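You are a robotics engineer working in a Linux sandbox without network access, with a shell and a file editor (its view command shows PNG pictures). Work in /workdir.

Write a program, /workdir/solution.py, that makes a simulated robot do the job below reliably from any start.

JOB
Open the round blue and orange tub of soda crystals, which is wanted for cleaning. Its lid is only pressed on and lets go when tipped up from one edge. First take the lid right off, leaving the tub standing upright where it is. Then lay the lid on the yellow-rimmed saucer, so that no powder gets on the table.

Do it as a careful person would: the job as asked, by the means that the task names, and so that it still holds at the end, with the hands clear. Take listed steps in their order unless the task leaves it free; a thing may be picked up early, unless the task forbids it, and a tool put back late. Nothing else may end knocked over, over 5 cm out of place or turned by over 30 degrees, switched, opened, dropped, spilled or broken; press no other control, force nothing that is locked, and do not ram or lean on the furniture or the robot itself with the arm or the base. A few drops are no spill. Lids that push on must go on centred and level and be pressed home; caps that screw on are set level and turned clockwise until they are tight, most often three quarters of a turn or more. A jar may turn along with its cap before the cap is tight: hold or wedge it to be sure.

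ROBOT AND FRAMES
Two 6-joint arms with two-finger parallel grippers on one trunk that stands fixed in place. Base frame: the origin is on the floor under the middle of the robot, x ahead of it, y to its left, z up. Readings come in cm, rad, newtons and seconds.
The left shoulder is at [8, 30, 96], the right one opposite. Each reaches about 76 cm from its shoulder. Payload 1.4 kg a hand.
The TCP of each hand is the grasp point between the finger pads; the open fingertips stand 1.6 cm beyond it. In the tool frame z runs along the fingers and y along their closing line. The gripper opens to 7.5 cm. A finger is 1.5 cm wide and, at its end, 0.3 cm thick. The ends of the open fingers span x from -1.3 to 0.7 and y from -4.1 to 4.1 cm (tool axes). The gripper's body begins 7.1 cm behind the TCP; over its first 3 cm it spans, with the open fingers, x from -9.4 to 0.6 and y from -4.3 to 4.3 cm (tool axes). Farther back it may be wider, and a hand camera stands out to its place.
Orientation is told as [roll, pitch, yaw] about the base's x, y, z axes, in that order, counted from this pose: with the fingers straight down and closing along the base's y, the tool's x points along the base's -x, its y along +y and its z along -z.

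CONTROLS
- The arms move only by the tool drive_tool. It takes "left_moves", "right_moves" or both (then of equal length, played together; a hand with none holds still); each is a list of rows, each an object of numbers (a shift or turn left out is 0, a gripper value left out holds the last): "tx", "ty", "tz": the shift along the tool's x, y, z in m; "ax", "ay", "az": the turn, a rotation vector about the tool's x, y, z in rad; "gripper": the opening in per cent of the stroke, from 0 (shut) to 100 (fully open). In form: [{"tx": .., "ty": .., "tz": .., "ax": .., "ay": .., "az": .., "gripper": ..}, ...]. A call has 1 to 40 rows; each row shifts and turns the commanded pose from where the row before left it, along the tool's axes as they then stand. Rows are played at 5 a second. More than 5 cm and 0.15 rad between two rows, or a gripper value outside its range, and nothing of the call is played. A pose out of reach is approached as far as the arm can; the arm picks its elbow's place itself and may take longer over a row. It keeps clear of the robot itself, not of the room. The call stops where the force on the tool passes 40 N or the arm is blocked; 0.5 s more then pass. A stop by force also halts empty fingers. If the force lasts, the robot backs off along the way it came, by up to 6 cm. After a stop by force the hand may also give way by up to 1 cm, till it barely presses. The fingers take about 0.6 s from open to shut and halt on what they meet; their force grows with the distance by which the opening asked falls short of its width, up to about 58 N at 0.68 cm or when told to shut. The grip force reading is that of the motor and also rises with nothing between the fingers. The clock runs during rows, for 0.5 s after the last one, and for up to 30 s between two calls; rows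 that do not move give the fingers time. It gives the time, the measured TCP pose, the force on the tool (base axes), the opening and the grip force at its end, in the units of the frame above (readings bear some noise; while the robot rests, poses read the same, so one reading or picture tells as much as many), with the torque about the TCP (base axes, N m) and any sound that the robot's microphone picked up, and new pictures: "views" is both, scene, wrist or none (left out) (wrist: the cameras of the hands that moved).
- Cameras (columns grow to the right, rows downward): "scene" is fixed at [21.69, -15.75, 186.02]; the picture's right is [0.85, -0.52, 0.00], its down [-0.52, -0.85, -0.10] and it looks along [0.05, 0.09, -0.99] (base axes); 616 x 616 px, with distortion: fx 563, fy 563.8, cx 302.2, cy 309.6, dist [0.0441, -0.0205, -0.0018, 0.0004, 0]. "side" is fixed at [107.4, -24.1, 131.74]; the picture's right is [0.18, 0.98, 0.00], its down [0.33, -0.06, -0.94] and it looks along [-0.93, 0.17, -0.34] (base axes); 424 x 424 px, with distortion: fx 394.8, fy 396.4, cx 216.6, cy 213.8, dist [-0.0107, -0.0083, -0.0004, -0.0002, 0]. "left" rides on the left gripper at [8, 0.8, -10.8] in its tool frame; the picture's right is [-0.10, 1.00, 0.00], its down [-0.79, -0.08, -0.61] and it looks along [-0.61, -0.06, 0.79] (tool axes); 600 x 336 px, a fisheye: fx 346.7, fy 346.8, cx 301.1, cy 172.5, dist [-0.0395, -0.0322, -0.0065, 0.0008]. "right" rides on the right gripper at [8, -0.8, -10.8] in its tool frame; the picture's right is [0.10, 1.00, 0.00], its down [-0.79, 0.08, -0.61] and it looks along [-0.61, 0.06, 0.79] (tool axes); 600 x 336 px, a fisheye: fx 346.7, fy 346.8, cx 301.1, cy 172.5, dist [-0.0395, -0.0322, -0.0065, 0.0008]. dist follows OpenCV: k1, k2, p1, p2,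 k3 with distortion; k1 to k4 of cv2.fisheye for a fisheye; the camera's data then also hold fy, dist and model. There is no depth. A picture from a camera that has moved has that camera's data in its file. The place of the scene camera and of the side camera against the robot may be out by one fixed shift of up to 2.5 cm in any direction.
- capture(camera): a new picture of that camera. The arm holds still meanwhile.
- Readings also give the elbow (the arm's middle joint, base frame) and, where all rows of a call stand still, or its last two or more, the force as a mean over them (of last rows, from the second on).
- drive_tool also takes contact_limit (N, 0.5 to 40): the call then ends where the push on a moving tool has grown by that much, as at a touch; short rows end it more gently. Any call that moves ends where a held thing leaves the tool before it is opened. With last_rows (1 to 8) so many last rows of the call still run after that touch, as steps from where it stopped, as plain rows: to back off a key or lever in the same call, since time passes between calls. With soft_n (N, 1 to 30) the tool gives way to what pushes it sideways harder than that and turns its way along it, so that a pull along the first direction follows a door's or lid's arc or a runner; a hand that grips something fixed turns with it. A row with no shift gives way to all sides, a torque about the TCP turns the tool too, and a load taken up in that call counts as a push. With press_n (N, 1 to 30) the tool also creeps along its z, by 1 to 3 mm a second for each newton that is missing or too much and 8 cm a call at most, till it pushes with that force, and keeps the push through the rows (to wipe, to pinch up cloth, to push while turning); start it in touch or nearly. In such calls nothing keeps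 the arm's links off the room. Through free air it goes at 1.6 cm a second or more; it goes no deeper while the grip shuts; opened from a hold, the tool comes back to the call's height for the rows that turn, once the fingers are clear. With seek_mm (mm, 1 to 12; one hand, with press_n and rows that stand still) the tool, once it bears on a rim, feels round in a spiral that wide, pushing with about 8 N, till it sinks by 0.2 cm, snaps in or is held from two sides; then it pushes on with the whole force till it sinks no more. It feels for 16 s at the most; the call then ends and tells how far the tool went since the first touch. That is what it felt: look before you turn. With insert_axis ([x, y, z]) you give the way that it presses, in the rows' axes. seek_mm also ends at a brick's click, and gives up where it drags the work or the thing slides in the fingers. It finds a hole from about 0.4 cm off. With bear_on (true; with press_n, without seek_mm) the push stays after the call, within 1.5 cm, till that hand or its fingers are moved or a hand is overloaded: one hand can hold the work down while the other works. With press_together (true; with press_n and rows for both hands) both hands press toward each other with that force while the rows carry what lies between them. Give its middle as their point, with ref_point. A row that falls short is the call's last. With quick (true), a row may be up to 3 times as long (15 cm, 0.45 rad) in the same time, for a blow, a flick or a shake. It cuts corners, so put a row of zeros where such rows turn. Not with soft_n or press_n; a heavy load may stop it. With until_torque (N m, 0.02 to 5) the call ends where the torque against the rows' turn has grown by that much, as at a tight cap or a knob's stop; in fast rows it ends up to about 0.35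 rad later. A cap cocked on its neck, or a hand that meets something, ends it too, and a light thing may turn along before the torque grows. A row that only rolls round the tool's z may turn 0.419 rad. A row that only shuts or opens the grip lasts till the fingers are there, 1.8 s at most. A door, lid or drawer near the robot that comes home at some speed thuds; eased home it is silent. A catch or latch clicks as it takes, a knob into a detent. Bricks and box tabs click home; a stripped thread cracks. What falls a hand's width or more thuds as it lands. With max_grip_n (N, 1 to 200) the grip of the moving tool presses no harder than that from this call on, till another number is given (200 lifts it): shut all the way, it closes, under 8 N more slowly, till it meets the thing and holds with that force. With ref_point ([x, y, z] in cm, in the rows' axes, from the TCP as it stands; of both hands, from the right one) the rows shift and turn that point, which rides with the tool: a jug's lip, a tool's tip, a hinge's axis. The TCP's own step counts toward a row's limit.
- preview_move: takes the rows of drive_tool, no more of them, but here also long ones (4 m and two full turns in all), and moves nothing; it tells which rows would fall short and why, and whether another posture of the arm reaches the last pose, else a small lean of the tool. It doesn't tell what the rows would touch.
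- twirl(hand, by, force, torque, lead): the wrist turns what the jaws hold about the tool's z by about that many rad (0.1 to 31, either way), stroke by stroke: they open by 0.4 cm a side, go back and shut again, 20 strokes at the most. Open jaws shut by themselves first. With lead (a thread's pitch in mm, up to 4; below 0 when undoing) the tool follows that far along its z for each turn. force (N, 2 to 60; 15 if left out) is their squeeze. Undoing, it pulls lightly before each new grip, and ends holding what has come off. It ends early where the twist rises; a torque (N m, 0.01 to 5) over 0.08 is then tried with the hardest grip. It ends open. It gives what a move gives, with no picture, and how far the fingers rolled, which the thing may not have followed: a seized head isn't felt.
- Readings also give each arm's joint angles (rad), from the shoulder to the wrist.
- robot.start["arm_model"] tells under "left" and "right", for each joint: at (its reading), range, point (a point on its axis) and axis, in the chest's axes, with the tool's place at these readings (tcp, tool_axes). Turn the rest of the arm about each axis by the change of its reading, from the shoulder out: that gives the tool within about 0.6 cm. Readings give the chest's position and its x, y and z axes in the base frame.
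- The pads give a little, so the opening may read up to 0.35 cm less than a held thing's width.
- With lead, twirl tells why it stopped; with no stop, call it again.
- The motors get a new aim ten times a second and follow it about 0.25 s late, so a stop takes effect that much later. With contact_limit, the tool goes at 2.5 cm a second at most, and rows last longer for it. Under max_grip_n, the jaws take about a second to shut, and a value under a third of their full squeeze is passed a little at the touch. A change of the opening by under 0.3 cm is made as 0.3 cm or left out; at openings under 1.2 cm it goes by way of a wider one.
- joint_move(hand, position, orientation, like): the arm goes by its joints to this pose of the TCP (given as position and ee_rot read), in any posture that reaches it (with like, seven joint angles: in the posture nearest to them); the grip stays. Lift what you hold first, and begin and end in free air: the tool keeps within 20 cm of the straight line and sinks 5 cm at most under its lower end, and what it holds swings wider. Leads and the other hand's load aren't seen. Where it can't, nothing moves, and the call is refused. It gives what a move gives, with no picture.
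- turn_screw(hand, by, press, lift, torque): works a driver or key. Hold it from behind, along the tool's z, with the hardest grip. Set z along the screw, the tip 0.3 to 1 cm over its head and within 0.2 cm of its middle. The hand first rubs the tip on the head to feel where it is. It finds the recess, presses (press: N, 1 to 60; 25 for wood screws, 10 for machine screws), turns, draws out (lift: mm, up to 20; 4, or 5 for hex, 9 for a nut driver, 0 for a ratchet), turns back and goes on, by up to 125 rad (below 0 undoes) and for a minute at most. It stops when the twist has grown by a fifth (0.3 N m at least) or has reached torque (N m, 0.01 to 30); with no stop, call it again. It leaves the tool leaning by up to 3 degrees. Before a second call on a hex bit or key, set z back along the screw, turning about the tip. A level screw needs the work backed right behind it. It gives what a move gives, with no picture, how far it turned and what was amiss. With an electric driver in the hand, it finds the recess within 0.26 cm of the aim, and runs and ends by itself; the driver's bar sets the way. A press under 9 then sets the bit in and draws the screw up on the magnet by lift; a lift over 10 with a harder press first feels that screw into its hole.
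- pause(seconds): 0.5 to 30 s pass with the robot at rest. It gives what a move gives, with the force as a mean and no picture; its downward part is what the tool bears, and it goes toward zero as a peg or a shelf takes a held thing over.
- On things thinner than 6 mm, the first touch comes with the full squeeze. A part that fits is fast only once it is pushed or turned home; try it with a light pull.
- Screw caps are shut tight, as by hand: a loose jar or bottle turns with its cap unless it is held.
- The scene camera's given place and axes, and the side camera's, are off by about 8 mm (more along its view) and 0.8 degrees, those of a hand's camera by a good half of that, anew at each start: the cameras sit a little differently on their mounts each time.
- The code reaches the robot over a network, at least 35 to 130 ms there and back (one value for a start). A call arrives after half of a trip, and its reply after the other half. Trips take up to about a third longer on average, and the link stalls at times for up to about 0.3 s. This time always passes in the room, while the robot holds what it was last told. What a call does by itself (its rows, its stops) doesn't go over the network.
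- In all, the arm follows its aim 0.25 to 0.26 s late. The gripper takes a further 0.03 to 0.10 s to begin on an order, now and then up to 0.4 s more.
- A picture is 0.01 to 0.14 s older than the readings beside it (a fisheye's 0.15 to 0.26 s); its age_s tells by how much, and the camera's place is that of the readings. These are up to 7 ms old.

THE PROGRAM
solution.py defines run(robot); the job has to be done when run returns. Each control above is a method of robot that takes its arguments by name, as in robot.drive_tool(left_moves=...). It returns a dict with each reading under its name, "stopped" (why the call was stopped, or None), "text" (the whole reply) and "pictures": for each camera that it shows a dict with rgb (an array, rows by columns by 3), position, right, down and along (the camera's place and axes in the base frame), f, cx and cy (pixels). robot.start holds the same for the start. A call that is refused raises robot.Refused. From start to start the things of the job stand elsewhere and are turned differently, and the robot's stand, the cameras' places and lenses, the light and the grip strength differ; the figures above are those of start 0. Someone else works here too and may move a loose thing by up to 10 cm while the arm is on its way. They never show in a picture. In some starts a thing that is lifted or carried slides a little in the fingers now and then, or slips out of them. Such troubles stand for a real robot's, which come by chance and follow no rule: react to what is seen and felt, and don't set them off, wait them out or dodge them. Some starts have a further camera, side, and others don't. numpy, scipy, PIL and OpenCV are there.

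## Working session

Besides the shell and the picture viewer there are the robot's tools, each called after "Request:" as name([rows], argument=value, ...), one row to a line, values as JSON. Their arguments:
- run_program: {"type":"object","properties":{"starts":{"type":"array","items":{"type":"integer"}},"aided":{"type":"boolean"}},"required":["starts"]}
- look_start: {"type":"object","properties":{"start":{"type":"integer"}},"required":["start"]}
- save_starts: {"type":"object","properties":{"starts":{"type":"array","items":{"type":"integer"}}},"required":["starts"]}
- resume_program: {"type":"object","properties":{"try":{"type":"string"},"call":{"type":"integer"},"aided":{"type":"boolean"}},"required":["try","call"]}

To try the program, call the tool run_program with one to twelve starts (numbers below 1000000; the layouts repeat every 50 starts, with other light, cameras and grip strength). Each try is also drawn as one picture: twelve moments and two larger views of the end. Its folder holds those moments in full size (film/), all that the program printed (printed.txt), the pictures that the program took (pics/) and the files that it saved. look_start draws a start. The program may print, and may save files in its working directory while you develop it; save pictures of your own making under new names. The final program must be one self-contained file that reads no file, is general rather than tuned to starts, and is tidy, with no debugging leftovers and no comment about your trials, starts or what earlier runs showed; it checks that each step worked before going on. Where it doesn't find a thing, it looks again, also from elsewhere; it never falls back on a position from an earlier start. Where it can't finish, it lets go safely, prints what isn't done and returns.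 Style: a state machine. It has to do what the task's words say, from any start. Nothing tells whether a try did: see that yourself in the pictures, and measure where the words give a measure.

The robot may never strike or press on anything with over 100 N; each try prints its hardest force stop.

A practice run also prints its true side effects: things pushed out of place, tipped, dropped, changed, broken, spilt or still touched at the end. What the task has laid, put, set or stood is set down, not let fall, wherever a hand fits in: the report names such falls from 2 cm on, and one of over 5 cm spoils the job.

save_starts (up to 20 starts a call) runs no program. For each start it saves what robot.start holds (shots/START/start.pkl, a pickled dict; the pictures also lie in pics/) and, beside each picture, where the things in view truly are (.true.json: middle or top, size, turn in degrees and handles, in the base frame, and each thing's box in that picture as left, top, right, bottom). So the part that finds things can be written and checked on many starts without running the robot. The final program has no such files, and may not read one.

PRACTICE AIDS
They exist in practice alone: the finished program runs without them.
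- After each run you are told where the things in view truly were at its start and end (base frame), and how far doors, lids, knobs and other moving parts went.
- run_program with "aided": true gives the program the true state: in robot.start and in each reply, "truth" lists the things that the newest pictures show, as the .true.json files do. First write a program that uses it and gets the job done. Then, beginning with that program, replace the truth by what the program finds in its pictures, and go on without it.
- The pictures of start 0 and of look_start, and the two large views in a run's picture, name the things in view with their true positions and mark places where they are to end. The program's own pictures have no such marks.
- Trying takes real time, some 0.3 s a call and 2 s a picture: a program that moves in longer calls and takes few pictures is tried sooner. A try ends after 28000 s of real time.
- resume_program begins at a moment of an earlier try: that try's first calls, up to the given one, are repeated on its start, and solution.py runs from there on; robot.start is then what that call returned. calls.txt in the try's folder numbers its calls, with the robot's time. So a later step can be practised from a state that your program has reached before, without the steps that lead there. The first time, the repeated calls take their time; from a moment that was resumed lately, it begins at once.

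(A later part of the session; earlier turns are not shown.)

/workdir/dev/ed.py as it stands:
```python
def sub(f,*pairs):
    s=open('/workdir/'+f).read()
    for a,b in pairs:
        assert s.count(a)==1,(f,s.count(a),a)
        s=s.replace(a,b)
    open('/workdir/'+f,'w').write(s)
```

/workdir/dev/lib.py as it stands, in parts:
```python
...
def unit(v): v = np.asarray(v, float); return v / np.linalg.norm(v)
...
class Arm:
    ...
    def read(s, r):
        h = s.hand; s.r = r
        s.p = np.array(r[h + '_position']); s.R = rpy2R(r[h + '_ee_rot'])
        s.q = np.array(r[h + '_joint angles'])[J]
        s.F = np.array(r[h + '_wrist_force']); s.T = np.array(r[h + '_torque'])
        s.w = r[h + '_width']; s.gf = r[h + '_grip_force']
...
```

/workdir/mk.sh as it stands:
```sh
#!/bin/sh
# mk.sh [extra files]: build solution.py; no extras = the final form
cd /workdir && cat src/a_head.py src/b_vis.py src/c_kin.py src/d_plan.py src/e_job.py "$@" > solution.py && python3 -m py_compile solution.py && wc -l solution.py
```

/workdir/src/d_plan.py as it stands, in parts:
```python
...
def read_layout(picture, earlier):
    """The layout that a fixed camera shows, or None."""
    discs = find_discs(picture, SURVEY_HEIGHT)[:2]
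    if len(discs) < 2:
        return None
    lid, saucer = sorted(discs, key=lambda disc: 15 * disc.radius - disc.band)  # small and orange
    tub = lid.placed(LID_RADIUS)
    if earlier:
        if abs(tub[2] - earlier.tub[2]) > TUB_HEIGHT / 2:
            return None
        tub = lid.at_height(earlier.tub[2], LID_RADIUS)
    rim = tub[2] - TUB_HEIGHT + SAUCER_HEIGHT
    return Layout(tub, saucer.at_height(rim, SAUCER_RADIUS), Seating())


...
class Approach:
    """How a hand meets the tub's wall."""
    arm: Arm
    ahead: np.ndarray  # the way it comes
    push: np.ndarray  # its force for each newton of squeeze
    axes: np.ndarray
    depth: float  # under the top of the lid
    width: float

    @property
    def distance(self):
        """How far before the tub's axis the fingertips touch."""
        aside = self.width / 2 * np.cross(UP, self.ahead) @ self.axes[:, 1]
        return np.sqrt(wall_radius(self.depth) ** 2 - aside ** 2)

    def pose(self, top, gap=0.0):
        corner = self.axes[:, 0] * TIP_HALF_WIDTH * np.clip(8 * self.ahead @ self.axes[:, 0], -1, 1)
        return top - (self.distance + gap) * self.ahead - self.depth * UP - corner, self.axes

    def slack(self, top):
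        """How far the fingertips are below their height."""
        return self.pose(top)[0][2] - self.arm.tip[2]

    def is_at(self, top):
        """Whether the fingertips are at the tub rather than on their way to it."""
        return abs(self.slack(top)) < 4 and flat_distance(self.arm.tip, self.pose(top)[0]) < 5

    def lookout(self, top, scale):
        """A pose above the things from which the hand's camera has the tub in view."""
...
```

```bash
cd /workdir && cat src/a_head.py && cat src/d_plan.py | sed -n '1,33p;84,260p'
```

```text
"""Open the tub of soda crystals and lay its lid on the saucer.

The tub is wider than a gripper opens, and a hand on the lid only holds the lid shut. So
both hands clamp the tub's wall between their fingertips, and one of them opens its jaws
under the lid's skirt: the lower finger stays on the wall while the upper one tips the lid
up. One hand then pinches the rim of the loose lid, draws it out far enough for a deep grip,
carries it over and lays it down. The fixed cameras give the layout, and the hands' cameras
place each thing in the readings of their own soft arm.

Lengths are in cm, angles in rad, forces in N.
"""
from collections import namedtuple
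from contextlib import suppress
from dataclasses import dataclass, replace

import cv2
import numpy as np
from scipy.ndimage import map_coordinates
from scipy.optimize import least_squares
from scipy.spatial.transform import Rotation

# The things. Heights on the tub count from the top of its lid.
LID_RADIUS, LID_HEIGHT = 5.9, 0.88
LOOSE_RISE = 0.13  # a loose lid lies this much higher than one that is pressed on
RING_INNER, RING_OUTER, RING_DEPTH = 4.3, 4.95, 0.14  # the blue ring printed on the lid
TUB_HEIGHT, TUB_TOP_RADIUS, TUB_FOOT_RADIUS = 11.1, 5.53, 4.99
LABEL_TOP, LABEL_BOTTOM = 1.47, 10.77
SAUCER_RADIUS, SAUCER_HEIGHT = 7.0, 1.9

# The robot.
HANDS = ("left", "right")
JOINTS = [0, 1, 3, 4, 5, 6]
STIFFNESS = np.array([80.0, 80.0, 80.0, 15.0, 15.0, 15.0])  # N m / rad
FRICTION_LAG = np.array([4, 11, 7, 7, 6, 4]) / 1000  # how far a moving joint trails its aim
LEAST_BEND = 0.15  # an elbow that is straighter than this does not follow its aim
STROKE = 7.5
TIP = np.array([-0.15, 0.0, 1.55])  # middle of the fingers' ends, tool axes
TIP_HALF_WIDTH = 0.6
# A finger's outline in the hand camera's view, tool axes, y counted from its pad.
FINGER = np.array([[0.6, 2.24, -5.0], [0.6, 1.55, -3.3], [0.6, 0.76, -1.5], [0.6, 0.26, 1.1],
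                   [0.47, 0.15, 1.53], [0.47, 0.0, 1.53], [-0.79, 0.0, 1.3], [-2.55, 0.0, -1.0],
                   [-3.78, 0.0, -3.0]])
# Balls (tool axes, radius) that stand for the fingertips, the camera, the motor and the body.
HULL = np.array([[*TIP, 1], [8, 0, -10.8, 2.4], [-4.4, 0, -13, 3], [-4.4, 0, -18, 3]]
                + [[x, y, z, 0.3] for x in (0.4, -9.2) for y in (-4, 4) for z in (-7.3, -10)])
# The outline of a lid that is pinched by its rim, tool axes.
HELD_LID = np.array([[6.3 * np.sin(t), y, 4.5 + 6.3 * np.cos(t)]
                     for t in np.linspace(0, 2 * np.pi, 24) for y in (-0.9, 0.9)])
FINGERS_DOWN = np.diag([-1.0, 1.0, -1.0])
UP = np.array([0.0, 0.0, 1.0])

NEAR, FAR = 2.5, 8.0  # how far from its guessed place a hand's camera looks for a thing
MOST_MISMATCH = 4.5  # between where a hand's camera and where a fixed camera puts a thing
ASKEW = 1.3  # a lid that is shifted farther than this lies across the tub's rim
SURVEY_HEIGHT = 95.0  # about the height at which the fixed cameras look for things
MOST_SETBACKS = 8


class Setback(Exception):
    """A step did not work out."""


# ---------------------------------------------------------------- geometry

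def unit(v):
    v = np.asarray(v, float)
    return v / np.linalg.norm(v, axis=-1, keepdims=True)


def turn(vector):
    return cv2.Rodrigues(np.asarray(vector, float))[0]


def turn_vector(matrix):
    return Rotation.from_matrix(matrix).as_rotvec()


def heading(azimuth):
    return np.array([np.cos(azimuth), np.sin(azimuth), 0.0])


def azimuth_of(v):
    return np.arctan2(v[1], v[0])


def level(v):
    return v * [1, 1, 0]


def flat_distance(a, b):
    return float(np.hypot(a[0] - b[0], a[1] - b[1]))


def lattice(xs, ys, zs):
    return np.stack(np.meshgrid(xs, ys, zs), -1).reshape(-1, 3)


def spokes(normal, count):
    """Unit vectors all round the given normal."""
    a = unit(np.cross([0.0, 1.0, 0.0], normal))
    t = np.linspace(0, 2 * np.pi, count, endpoint=False)
    return np.outer(np.cos(t), a) + np.outer(np.sin(t), np.cross(normal, a))


def side_grip(azimuth, dip, side):
    """Tool axes with the fingers one above the other, dipping below the horizontal."""
    z = heading(azimuth) * np.cos(dip) - UP * np.sin(dip)
    y = side * unit(UP - z * z[2])
    return np.column_stack([np.cross(y, z), y, z])


def level_grip(azimuth, dip):
    """Tool axes with the fingers side by side, dipping below the horizontal."""
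    z, y = heading(azimuth) * np.cos(dip) - UP * np.sin(dip), heading(azimuth + np.pi / 2)
    return np.column_stack([np.cross(y, z), y, z])


def wall_radius(depth):
    """The tub's radius this far under the top of its lid."""
    return np.interp(depth, [0.4, TUB_HEIGHT], [TUB_TOP_RADIUS, TUB_FOOT_RADIUS])




# ---------------------------------------------------------------- planning

# The squeeze asked for, the lag and the force that an arm's strain is measured against, the
# prying arm's upward push, and its jaws' stroke.
Attempt = namedtuple("Attempt", "squeeze lag force lift stroke")
ATTEMPTS = (Attempt(12.0, 8.9, 21.0, 3.0, 2.0),
            Attempt(16.5, 10.0, 36.0, 3.5, 2.3),
            Attempt(21.0, 10.8, 60.0, 4.0, 2.6))
LIGHT_HOLD, EASING = Attempt(6.0, 10.0, 36.0, 0.0, 0.0), 2.5  # for a tub at the end of the reach
USUAL_SQUEEZE, AMPLE_SQUEEZE = 14.0, 18.0
PRY_DEPTH, PRY_WIDTH, PRY_LEAN = 2.25, 0.4, np.radians(7)
SWAYS = np.radians([0, 8, 16])
BRACE_DOWNWARD = 0.3
BRACES = ((36, 3.4, 0.0), (32, 3.2, 0.1), (28, 3.0, 0.4))  # dip in degrees, depth, drawback
BRACE_LOOKOUTS = ((48, 7.5, 11.7), (40, 6.5, 12.3), (32, 5.5, 12.8))  # dip in degrees, up, back
PINCH_DEPTH, PINCH_WIDTH, OVERHANG, GRIP = 0.4, 3.0, 2.8, 30
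SCOOP_DIP, SCOOP_BITE = np.radians(10), 1.2
SCOOP_ROOM = 2.0  # a lid that is shifted so far bares enough of the tub's rim to rest a finger on
DRAW_RISE = 3.6  # enough for the far edge of a lid that sags in the pinch to clear the tub's rim
CARRY_RISE = 7.0
LAY_SHORT = 2.0  # how far before the saucer's middle the fingertips set the lid down
LAY_LEAD = 0.5  # how far beyond that middle the lid then is; it slides back when let go
LAY_DIP, LEAVE_DIP = np.radians([14, 38])
LEAVE_WIDTH = 3.5
LEAVE_PATH = ((1.8, -0.1), (2.4, 4.2))  # how far up and back the opened hand goes from the lid
STANDOFF = 2.6
CLUTTER_HEIGHT = 5.0  # small things may stand about unseen
HOPELESS = 25.0  # the cost of a pinch that is not worth trying


@dataclass

    def pose(self, top, gap=0.0):
        corner = self.axes[:, 0] * TIP_HALF_WIDTH * np.clip(8 * self.ahead @ self.axes[:, 0], -1, 1)
        return top - (self.distance + gap) * self.ahead - self.depth * UP - corner, self.axes

    def slack(self, top):
        """How far the fingertips are below their height."""
        return self.pose(top)[0][2] - self.arm.tip[2]

    def is_at(self, top):
        """Whether the fingertips are at the tub rather than on their way to it."""
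        return abs(self.slack(top)) < 4 and flat_distance(self.arm.tip, self.pose(top)[0]) < 5

    def lookout(self, top, scale):
        """A pose above the things from which the hand's camera has the tub in view."""
        x, y, z = self.axes.T
        if abs(y[2]) > 0.5:
            views = [(9.5 * UP - 10.5 * unit(level(z)) + 2 * unit(level(x)), self.axes)]
        else:
            views = [(up * UP - back * self.ahead, level_grip(azimuth_of(z), np.radians(dip)))
                     for dip, up, back in BRACE_LOOKOUTS]
        easier = np.sign(np.cross(z, top - self.arm.kin.point[0])[2]) * UP
        swings = [turn(angle * easier) for angle in np.arange(0, 0.6, 0.08)]
        poses = [(top + size * swing @ place, swing @ axes)
                 for size in (scale, 1.0) for place, axes in views for swing in swings]
        return max(poses, key=lambda pose: min(self.arm.kin.margin(self.arm.solve(*pose)), 0.15))

    def give(self, q):
        """The joints' give for each newton of squeeze, whose level part aims at the tub's axis."""
        kin, axis = self.arm.kin, TIP + self.distance * self.ahead @ self.axes
        return kin.give(q, level(self.push), axis) + kin.give(q, self.push[2] * UP)

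    def hardship(self, layout):
        poses = [self.pose(layout.tub, gap) for gap in (0.0, STANDOFF + 0.5)]
        return hardship(self.arm, layout, poses, self.give)


def hardship(arm, layout, poses, give=None):
    """How badly the poses suit an arm, the first being that of its work."""
    kin, cost = arm.kin, 0.0
    for index, (tip, axes) in enumerate(poses):
        q = arm.solve(tip + arm.offset, axes)
        margin = kin.margin(q)
        if margin < -0.5:
            return np.inf
        if index == 0:
            centres, radii = kin.balls(q)
            centres = tip + (centres[1:] - centres[0]) @ arm.lean
            cost += layout.crowding(centres, radii[1:])
        if index == 0 and give:
            loaded = q + USUAL_SQUEEZE * give(q)
            margin = min(margin, kin.margin(loaded) + 0.1)
            most = USUAL_SQUEEZE / max(kin.strain(q, loaded), 0.1)
            cost += 0.03 * max(AMPLE_SQUEEZE - most, 0) ** 2
        cost += 20 * max(0.3 - margin, 0) ** 2 + 60 * max(0.03 - margin, 0)
    return cost


def awkwardness(slant):
    """The drawback of meeting the wall aslant; past 30 degrees the pads lose their hold."""
    return slant ** 2 + 8 * max(abs(slant) - 0.53, 0)


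def pry_ways(arm, azimuth):
    """Approaches, with their drawbacks, in which only the lower finger's pad meets the wall."""
    inward, aside = heading(azimuth), heading(azimuth + np.pi / 2)
    for slant in np.radians([0, 10, -10, 20, -20, 30, -30, 36, -36]):
        for sway in SWAYS[:3 if slant else 1]:
            y = unit(UP - inward * np.tan(PRY_LEAN) + aside * np.tan(sway) * np.sign(slant))
            z = heading(azimuth + slant)
            z = unit(z - UP * (z @ y) / y[2])
            drawback = awkwardness(slant) + (4 * sway) ** 2
            for side in (1, -1):
                axes = np.column_stack([np.cross(side * y, z), side * y, z])
                yield drawback, Approach(arm, inward, inward, axes, PRY_DEPTH, PRY_WIDTH)


def brace_ways(arm, azimuth):
    """Approaches, with their drawbacks, in which the wall lies between the wide open fingertips."""
    push = heading(azimuth) - BRACE_DOWNWARD * UP
    for slant in np.radians([0, 10, -10, 20, -20, 30, -30, 38, -38]):
        for dip, depth, drawback in BRACES:
            ahead, axes = heading(azimuth + slant), level_grip(azimuth + slant, np.radians(dip))
            yield drawback + awkwardness(slant), Approach(arm, ahead, push, axes, depth, STROKE)


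def pinch_ways(arm, side, lid):
    """Approaches, with their drawbacks, to where the lid stands out or else gapes."""
    for azimuth in np.radians(np.arange(-150, 151, 7.5)):
        ahead, axes = heading(azimuth), side_grip(azimuth, 0.04, side)
        depth, overhang = PINCH_DEPTH + lid.droop(ahead), lid.overhang(ahead)
        way = Approach(arm, ahead, np.zeros(3), axes, depth, PINCH_WIDTH)
        if lid.recedes(ahead):  # a lid that has to be shoved on first may take the tub along
            yield (3 if lid.askew else 10) + 10 * (lid.offset + overhang) / lid.offset, way
        elif overhang > -0.04:
            yield 4 * (lid.offset - overhang) / max(lid.offset, 0.2), way


def dislike(way, failed):
    """The drawback of an approach for being like those that have failed."""
    return sum(1.5 for other in failed if other.arm is way.arm and other.width == way.width
               and other.ahead @ way.ahead > 0.97)


def best_way(ways, layout, failed, bound):
    """The least cost and its approach; those with a drawback over `bound` are passed over."""
    best = np.inf, None
    for cost, way in ways:
        cost += dislike(way, failed)
        if cost < min(best[0], bound):
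            cost += way.hardship(layout)
            if cost < best[0]:
                best = cost, way
    return best


def plan_clamp(arms, layout, failed):
    """The prying and the bracing hand's approaches, from opposite sides of the tub."""
    best = np.inf, None
    for azimuth in np.radians(np.arange(-155, -24, 5)):
        sides = list(zip(arms, (azimuth, azimuth + np.pi)))
        for prying, bracing in (sides, sides[::-1]):
            cost, brace = best_way(brace_ways(*bracing), layout, failed, best[0])
            if cost < best[0]:
                extra, pry = best_way(pry_ways(*prying), layout, failed, best[0] - cost)
                if cost + extra < best[0]:
                    best = cost + extra, (pry, brace)
    if best[1] is None:
        raise Setback("the hands cannot get at the tub from two sides")
    return best[1]


@dataclass
class Laying:
    """How a hand that holds the lid by its rim comes at the saucer."""
    azimuth: float
    side: float

    def pose(self, saucer, rise, dip=0.0, back=0.0):
        """The pose with the lid over the saucer's middle and the fingertips `rise` over its rim."""
        tip = saucer - (LAY_SHORT + back) * heading(self.azimuth) + rise * UP
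        return tip, side_grip(self.azimuth, dip, self.side)


def plan_lay(arm, layout, side):
    """The least cost of laying the lid with this hand, and the way to do it."""
    best, saucer = (np.inf, None), layout.saucer
    for azimuth in np.radians(np.arange(-120, 121, 10)):
        lay = Laying(azimuth, side)
        coming = [lay.pose(saucer, 3.0, LAY_DIP), lay.pose(saucer, 6.0), lay.pose(saucer, 16.0)]
        leaving = [lay.pose(saucer, rise, LEAVE_DIP, back) for rise, back in LEAVE_PATH[::-1]]
        cost = hardship(arm, layout, coming) + hardship(arm, layout, leaving)
        facing = heading(azimuth) @ unit(saucer - layout.tub)
        cost += max(facing, 0) * max(34 - flat_distance(saucer, layout.tub), 0) / 8
        if cost < best[0]:
            best = cost, lay
    return best


def plan_pinch(arms, layout, failed):
    """The approach of the hand that is to take the lid by its rim and carry it."""
    best = np.inf, None
    for arm in arms:
        for side in (1, -1):
            laying, _ = plan_lay(arm, layout, side)
            if laying < best[0]:
                ways = pinch_ways(arm, side, layout.seating)
                cost, pinch = best_way(ways, layout, failed, best[0] - laying)
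                if cost < HOPELESS and laying + cost < best[0]:
                    best = laying + cost, (pinch,)
    if best[1] is None:
        raise Setback("no hand can take the lid to the saucer")
    return best[1]
```

```bash
cd /workdir && cat src/c_kin.py; grep -n "class Disc" -A45 src/b_vis.py
```

```text
# ---------------------------------------------------------------- the arms

class Kinematics:
    """A swivel, three parallel pitch joints, and a wrist whose yaw and roll axes meet."""

    STRAIGHT = np.array([0, 0, np.pi / 2, 0, np.pi / 2, 0])

    def __init__(self, start, hand):
        model, chest = start["arm_model"][hand], np.array(start["chest axes"])
        self.at = np.array(model["at"])[JOINTS]
        self.low, self.high = np.array(model["range"])[JOINTS].T
        self.axis = unit(np.array(model["axis"])[JOINTS] @ chest)
        self.point = start["chest position"] + np.array(model["point"])[JOINTS] @ chest
        self.tcp = start["chest position"] + np.array(model["tcp"]) @ chest
        self.tool = Rotation.from_matrix((np.array(model["tool_axes"]) @ chest).T).as_matrix()

        position, self.straight, points, axes = self.chain(self.STRAIGHT)
        wrist = points[4] + axes[4] * (axes[4] @ (points[5] - points[4]))
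        self.wrist = self.straight.T @ (wrist - position)
        self.signs = np.sign(axes[range(6), [2, 1, 1, 1, 2, 0]])
        self.links = np.diff(np.vstack([points[:4], wrist]), axis=0) @ [1j, 0, 1]
        self.stretched = np.pi / 2 - np.angle(self.links[2] / self.links[1])

    def chain(self, q):
        """The tool's position and axes, and a point and the axis of each joint."""
        rotation, shift, points, axes = np.eye(3), np.zeros(3), [], []
        for point, axis, angle in zip(self.point, self.axis, q - self.at):
            points.append(rotation @ point + shift)
            axes.append(rotation @ axis)
            rotation = rotation @ turn(axis * angle)
            shift = points[-1] - rotation @ point
        return rotation @ self.tcp + shift, rotation @ self.tool, np.array(points), np.array(axes)

    def pose(self, q):
        return self.chain(q)[:2]

    def solve(self, position, axes, least_bend=-np.inf):
        """The joint angles for a pose, whatever their limits; too far bends the elbow backward."""
        reach = position + axes @ self.wrist - self.point[0]
        swivel = azimuth_of(reach)
        pitch, yaw, roll = Rotation.from_matrix(
            turn(-swivel * UP) @ axes @ self.straight.T).as_euler("YZX")
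        foot, upper, fore, hand = self.links
        goal = reach[2] + 1j * np.hypot(*reach[:2]) - foot - hand * np.exp(1j * pitch)
        cosine = (abs(goal) ** 2 - abs(upper) ** 2 - abs(fore) ** 2) / (2 * abs(upper * fore))
        bend = np.arccos(max(cosine, -1)) if cosine < 1 else -np.arccosh(cosine)
        elbow = max(bend, least_bend) - np.angle(fore / upper)
        shoulder = np.angle(goal / (upper + fore * np.exp(1j * elbow)))
        angles = [swivel, shoulder, elbow, pitch - shoulder - elbow, yaw, roll]
        return self.STRAIGHT + self.signs * angles

    def margin(self, q):
        """How far the joints are from their limits, a stretched elbow and a locked wrist."""
        bend = q[2] - self.stretched
        return min(*(q - self.low), *(self.high - q), bend * abs(bend) - 0.03, np.sin(q[4]) - 0.2)

    def reaches(self, q, room):
        return np.all((self.low + room < q) & (q < self.high - room)) and q[2] > self.stretched

    def give(self, q, force, point=TIP):
        """By how much the soft joints must be aimed beyond q to push so at a point of the tool."""
        position, tool, points, axes = self.chain(q)
        return np.cross(axes, position + tool @ point - points) @ force / 100 / STIFFNESS

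    def strain(self, q, aim, most_lag=10.5, most_force=27.0):
        """How hard the arm is held off its aim; well past 1 the robot takes it for blocked."""
        position, _, points, axes = self.chain(q)
        levers, lag = np.cross(axes, position - points), self.pose(aim)[0] - position
        force = 100 * np.linalg.solve(levers.T @ (levers / STIFFNESS[:, None]), lag)
        return max(np.linalg.norm(lag) / most_lag, np.sqrt(np.linalg.norm(force) / most_force))

    def balls(self, q):
        """Centres and radii of balls that stand for the hand and the forearm."""
        position, tool, points, _ = self.chain(q)
        forearm = np.linspace(points[3], points[2], 4)
        return np.vstack([position + HULL[:, :3] @ tool.T, forearm]), np.r_[HULL[:, 3], [3.3] * 4]

    def lowest(self, q):
        centres, radii = self.balls(q)
        return (centres[:, 2] - radii).min()


class Arm:
    """One arm: its readings, its aim, and what its camera has told about its errors."""

    def __init__(self, robot, hand):
        self.robot, self.hand = robot, hand
        self.kin = Kinematics(robot.start, hand)
        self.read(robot.start)
        self.aim = self.q
        self.home = np.array([self.q[0], -0.12, 1.52, 1.35, np.pi / 2, 0.0])  # raised, drawn back
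        self.holds_lid = False
        self.offset = np.zeros(3)  # a thing's place in the readings, against that in the layout
        self.lean = np.eye(3)  # turns true directions into those of the readings
        self.mount = np.zeros(3)  # the camera's true place against its given one, tool axes
        self.finger_views = []
        self.calibrate(Picture(robot.start["pictures"][hand]))

    def read(self, reply):
        self.position = np.array(reply[f"{self.hand}_position"])
        rotation = Rotation.from_euler("xyz", reply[f"{self.hand}_ee_rot"])
        self.axes = rotation.as_matrix() @ FINGERS_DOWN
        self.tip = self.position + self.axes @ TIP
        self.q = np.array(reply[f"{self.hand}_joint angles"])[JOINTS]
        self.width = reply[f"{self.hand}_width"]

    def calibrate(self, picture):
        """Place the camera on its mount by where it sees the open fingers."""
        self.finger_views.append((picture, self.position, self.axes, self.width))
        self.mount = np.zeros(3)
        for step, count in ((0.08, 19), (0.025, 4)):
            line = np.arange(-count, count + 1) * step
            shifts = self.mount + lattice(line, line, line[1::2]) @ picture.axes @ self.axes
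            self.mount = shifts[sum(finger_match(*v, shifts) for v in self.finger_views).argmax()]

    def picture(self):
        """A new picture of the hand's camera, with the hand and what it holds masked."""
        data = self.robot.capture(camera=self.hand)["pictures"][self.hand]
        if self.width > STROKE - 0.5 and len(self.finger_views) < 2:
            self.calibrate(Picture(data))
        picture = Picture(data)
        picture.position += self.axes @ self.mount
        finger = np.vstack([FINGER, [[0.8, 2.4, -7], [-9, 0, -7]]]) + [0, self.width / 2, 0]
        body = np.array([[x, y, z] for x in (1.5, -9) for y in (-6, 6) for z in (-6.6, -9)])
        parts = [finger, finger * [1, -1, 1], body] + [HELD_LID] * self.holds_lid
        for part in parts:
            picture.hide(self.position + part @ self.axes.T)
        return picture

    def feels_lid(self):
        return 0.6 < self.width < 1.4

    def locate(self, picture, outline, guess, span):
        """Where a level thing is in the arm's readings, or None; also learns how these lean."""
        top, normal = self.apparent(guess), self.lean @ UP
        fit = search(picture, outline, top, normal, span)
        expected = np.linalg.norm(fit.top - top) < 1.2 and fit.normal @ normal > np.cos(0.06)
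        if fit.found <= 30 or fit.share <= (0.45 if expected or fit.merit() > 100 else 0.65):
            return None
        self.lean = turn(np.cross(UP, fit.normal))
        return self.actual(fit.top)

    def apparent(self, point):
        """Where the camera sees a point that the fingertips reach at these readings."""
        return self.tip + self.lean @ (point - self.tip)

    def actual(self, point):
        """The readings at which the fingertips reach a point that the camera sees here."""
        return self.tip + self.lean.T @ (point - self.tip)

    def solve(self, tip, axes, least_bend=-np.inf):
        """The joint readings at which the fingertips are at `tip` and the tool truly has `axes`."""
        return self.kin.solve(tip - self.lean @ axes @ TIP, self.lean @ axes, least_bend)

    def angles(self, tip, axes):
        """The same for a pose that has to be in reach."""
        q = self.solve(tip, axes)
        if not self.kin.reaches(q, -0.05):
            raise Setback(f"the {self.hand} arm does not reach")
        return q

    def straight(self, tip, axes):
        """Aims that take the fingertips along a line, leading each joint by its friction."""
        here = self.lean.T @ self.axes
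        swing = turn_vector(axes @ here.T)
        parts = np.linspace(0, 1, int(np.linalg.norm(tip - self.tip) / 2) + 2)
        poses = [(self.tip + f * (tip - self.tip), turn(f * swing) @ here) for f in parts]
        line = np.array([self.solve(*pose, LEAST_BEND) for pose in poses])
        steps, lead = np.diff(line, axis=0), self.aim - self.q
        ways = np.clip(steps / 0.002, -1, 1)
        leads = ways * np.clip(np.sign(steps) * lead, FRICTION_LAG, 2 * FRICTION_LAG)
        return list(line[1:] + self.q - line[0] + leads)

    def shifted(self, shift):
        """The aim for moving the hand a little while it keeps pushing as it does."""
        here, there = (self.kin.solve(self.position + s, self.axes, LEAST_BEND) for s in (0, shift))
        return self.aim + there - here

    def overhead(self, goal, floor):
        """Aims that lead to `goal` with the whole hand above `floor` on the way."""
        path, start = [self.aim], self.kin.pose(self.aim)
        for rise in np.arange(1.5, floor - self.kin.lowest(self.aim) + 1.5, 1.5):
            q = self.kin.solve(start[0] + rise * UP, start[1])
            if not self.kin.reaches(q, 0.03):
                break
            path.append(q)
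        for q in np.linspace(path[-1], goal, 14)[:-1]:
            while self.kin.lowest(q) < floor and q[1] > self.kin.low[1] + 0.1:
                q[1] -= 0.01
            path.append(q)
        return path + [goal]

    def course(self, path, pace):
        """A path cut fine, and how many rows it takes to get to each of its points."""
        path = np.clip([self.aim, *path], self.kin.low + 0.01, self.kin.high - 0.01)
        fine = np.vstack([self.aim, *(np.linspace(a, b, 4)[1:] for a, b in zip(path, path[1:]))])
        poses = [self.kin.pose(q) for q in fine]
        steps = [max(np.linalg.norm(b[0] - a[0]) / pace,
                     np.linalg.norm(turn_vector(b[1] @ a[1].T)) / 0.11, 1e-6)
                 for a, b in zip(poses, poses[1:])]
        return fine, np.r_[0, np.cumsum(steps)]

    def rows(self, aims, width):
        """The rows of drive_tool that lead through these aims."""
        poses, rows = [self.kin.pose(q) for q in (self.aim, *aims)], []
        for (a, axes), (b, then) in zip(poses, poses[1:]):
            step = np.r_[axes.T @ (b - a) / 100, turn_vector(axes.T @ then)]
            rows.append(dict(zip(("tx", "ty", "tz", "ax", "ay", "az"), step.tolist())))
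            if width is not None:
                rows[-1]["gripper"] = float(np.clip(100 * width / STROKE, 0, 100))
        return rows


class Arms:
    """Both arms, driven alone or together along paths of joint angles."""

    def __init__(self, robot):
        self.robot = robot
        self.both = [Arm(robot, hand) for hand in HANDS]

    def drive(self, paths, widths=None, pace=3.5, rest=1, **options):
        """Follow the paths at `pace` cm a row, then rest some rows; a stop is a setback."""
        courses = {arm: arm.course(path, pace) for arm, path in paths.items()}
        count = max(int(np.ceil(rows[-1])) for _, rows in courses.values())
        parts = np.r_[np.linspace(0, 1, max(count, 1) + 1)[1:], [1] * rest]
        for chunk in np.array_split(parts, (len(parts) + 39) // 40):
            moves = {}
            for arm, (fine, rows) in courses.items():
                aims = np.column_stack([np.interp(chunk * rows[-1], rows, q) for q in fine.T])
                moves[f"{arm.hand}_moves"] = arm.rows(aims, (widths or {}).get(arm))
                arm.aim = aims[-1]
            reply = self.robot.drive_tool(**moves, **options)
            for arm in self.both:
                arm.read(reply)
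                if reply["stopped"]:
                    arm.aim = arm.q
            if reply["stopped"]:
                raise Setback(reply["stopped"])
            if count > 1 and "out of reach" in reply["text"]:  # the later rows are left out
                for arm in paths:
                    arm.aim = arm.q
                    self.reset(arm)
                raise Setback("a move has fallen short")

    def reset(self, arm):
        """Set the robot's commanded pose to the arm's aim; a stop leaves the two apart."""
        position, axes = arm.kin.pose(arm.aim)
        orientation = Rotation.from_matrix(axes @ FINGERS_DOWN).as_euler("xyz")
        try:
            arm.read(self.robot.joint_move(hand=arm.hand, position=position.tolist(),
                                           orientation=orientation.tolist(),
                                           like=np.insert(arm.aim, 2, 0).tolist()))
        except self.robot.Refused as refusal:
            print(f"The {arm.hand} arm's aim stays uncertain: {refusal}")

    def settle(self, poses, tolerance=0.25, **options):
        """Bring the fingertips to their poses, making up for sag and friction."""
        for _ in range(4):
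            paths = {arm: arm.straight(tip, axes) for arm, (tip, axes) in poses.items()
                     if np.linalg.norm((arm.tip - tip) * [0.6, 0.6, 1]) > tolerance}
            if paths:
                self.drive(paths, **options)

    def glide(self, arm, tip, axes, pace):
        self.drive({arm: arm.straight(tip, axes)}, pace=pace)

    def grip(self, arm, width, **options):
        self.drive({arm: []}, {arm: width}, **options)
59:class Disc:
60-    """A bright disc with a yellowish rim, as it appears on a level plane."""
61-    centre: np.ndarray
62-    radius: float
63-    score: float
64-    band: float  # how far the rim's colour reaches inward: high on the lid, nil on the saucer
65-    eye: np.ndarray
66-
67-    def placed(self, radius):
68-        """Where its middle is if it really has this radius."""
69-        return self.eye + (self.centre - self.eye) * radius / self.radius
70-
71-    def at_height(self, height, radius):
72-        """Its middle if it lies at about this height; at a slant, its radius is the surer guide."""
73-        ray = self.centre - self.eye
74-        if unit(ray)[2] < -0.75:
75-            radius = self.radius * (height - self.eye[2]) / ray[2]
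76-        return level(self.placed(radius)) + height * UP
77-
78-
79-def find_discs(picture, height, cell=0.25):
80-    """The discs in a picture, best first, from a plan view of the plane at this height."""
81-    xs, ys = np.arange(15, 105, cell), np.arange(-60, 60, cell)
82-    grid = np.stack(np.meshgrid(xs, ys, [height]), -1)[:, :, 0]
83-    pixels = picture.project(grid)
84-    seen = picture.shows(pixels).astype(np.float32)
85-    green, yellow = (sample(picture.channel(c), pixels) for c in (GREEN, YELLOW))
86-    darkest = sample(cv2.GaussianBlur(picture.darkest, (0, 0), 1.5), pixels)
87-    white = np.percentile(darkest[seen > 0], 99.7) if seen.any() else 255.0
88-    bright = np.clip((darkest - 0.72 * white) / (0.18 * white + 1), 0, 1) * seen
89-    gy, gx = np.gradient(green)
90-    soft = seen / (np.hypot(gx, gy) + 3)
91-    ridge = np.clip((yellow - cv2.GaussianBlur(yellow, (0, 0), 4)) / 8, -1, 1) * seen
92-    size = int(8.5 / cell)
93-    ox, oy = np.meshgrid(*[np.arange(-size, size + 1) * cell] * 2)
94-    rho = np.hypot(ox, oy) + 1e-6
95-
96-    def spread(image, kernel, total):
97-        return cv2.filter2D(np.float32(image), -1, np.float32(kernel / total.sum()),
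98-                            borderType=cv2.BORDER_CONSTANT)
99-
100-    radii = np.arange(5.0, 8.0, 0.125)
101-    middle = spread(bright, rho < 3.8, rho < 3.8)
102-    scores = []
103-    for radius in radii:
104-        ring, rim = (np.exp(-((rho - r) / cell) ** 2) for r in (radius, radius - 0.25))
```

```bash
cd /workdir && cp -r src src_v17 && python3 - <<'E'
exec(open('/workdir/dev/ed.py').read())
sub('src/b_vis.py',
('''    def placed(self, radius):
        """Where its middle is if it really has this radius."""
''','''    @property
    def from_above(self):
        return unit(self.centre - self.eye)[2] < -0.75

    @property
    def lidness(self):
        """The lid is the disc with the wider band of colour and, seen from above, the smaller."""
        return self.band - 15 * self.radius * self.from_above

    def placed(self, radius):
        """Where its middle is if it really has this radius."""
'''),
('''        ray = self.centre - self.eye
        if unit(ray)[2] < -0.75:
            radius = self.radius * (height - self.eye[2]) / ray[2]
''','''        if self.from_above:
            radius = self.radius * (height - self.eye[2]) / (self.centre - self.eye)[2]
'''))
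sub('src/d_plan.py',
('''    lid, saucer = sorted(discs, key=lambda disc: 15 * disc.radius - disc.band)  # small and orange
''','''    saucer, lid = sorted(discs, key=lambda disc: disc.lidness)
'''))
E
./mk.sh && cat dev/t107.py | head -50; OMP_NUM_THREADS=1 timeout 560 python3 dev/t107.py 0 | head -12
```

```text
1525 solution.py
exec(open('/workdir/dev/dv.py').read()); exec(open('/workdir/src/d_plan.py').read())
from multiprocessing import Pool
def job(s):
    st=pickle.load(open(f'/workdir/shots/{s}/start.pkl','rb')); out=[]
    T={t['name']:t for t in json.load(open(f'/workdir/shots/{s}/pics/000_scene.true.json'))['things']}
    for cam in ('scene','side'):
        if cam not in st['pictures'] or 'lid' not in T or 'saucer' not in T: continue
        p=Picture(st['pictures'][cam]); ds=find_discs(p,SURVEY_HEIGHT); L=read_layout(p,None)
        lid=np.array(T['lid']['centre'])+[0,0,.5]; sa=np.array(T['saucer']['centre'])+[0,0,1]
        e=(L.tub-lid,L.saucer-sa) if L else None
        ok=e is not None and max(np.linalg.norm(x[:2]) for x in e)<5 and abs(e[0][2])<5
        out.append((s,cam,ok,e,[(round(float(d.radius),2),round(float(d.score),2),round(float(d.band))) for d in sorted(ds[:2],key=lambda d:np.linalg.norm(d.placed(LID_RADIUS)-lid))+ds[2:]]))
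    return out
if __name__=='__main__':
    lo=int(sys.argv[1]); S=sorted(int(s) for s in os.listdir('/workdir/shots') if int(s)>=lo)
    with Pool(2) as P: R=sum(P.map(job,S,1),[])
    for cam in ('scene','side'):
        X=[r for r in R if r[1]==cam]; print(cam,sum(r[2] for r in X),'of',len(X))
    for r in R:
        if not r[2] or r[1]=='scene' and (r[4][0][2]-r[4][1][2]<16 or min(d[1] for d in r[4][:2])<0.85): print(*r)
scene 56 of 56
side 54 of 56
4 side False (array([-5.6 ,  0.09, -0.09]), array([ 0.67, -0.77, -0.09])) [(7.0, 0.59, 42), (6.5, 1.51, 24)]
9 scene True (array([0.96, 0.12, 0.53]), array([0.59, 0.54, 0.53])) [(6.25, 1.12, 18), (7.0, 1.3, 7)]
12 scene True (array([ 1.12,  0.43, -1.42]), array([ 0.93,  1.51, -1.42])) [(6.12, 1.12, 23), (6.88, 0.77, 3)]
12 side False (array([2.82, 2.3 , 2.98]), array([6.  , 2.75, 2.98])) [(7.12, 1.36, 50), (7.0, 1.31, 9)]
19 scene True (array([ 0.86, -2.69,  0.58]), array([ 1.01, -2.85,  0.58])) [(6.25, 1.32, 19), (6.88, 1.25, 4)]
34 scene True (array([0.36, 0.31, 1.53]), array([0.53, 0.4 , 1.53])) [(6.38, 1.12, 16), (7.0, 1.23, 6)]
4148 scene True (array([ 1.16,  1.55, -1.18]), array([ 1.29,  1.67, -1.18])) [(6.12, 1.3, 19), (6.88, 1.21, 6)]
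```

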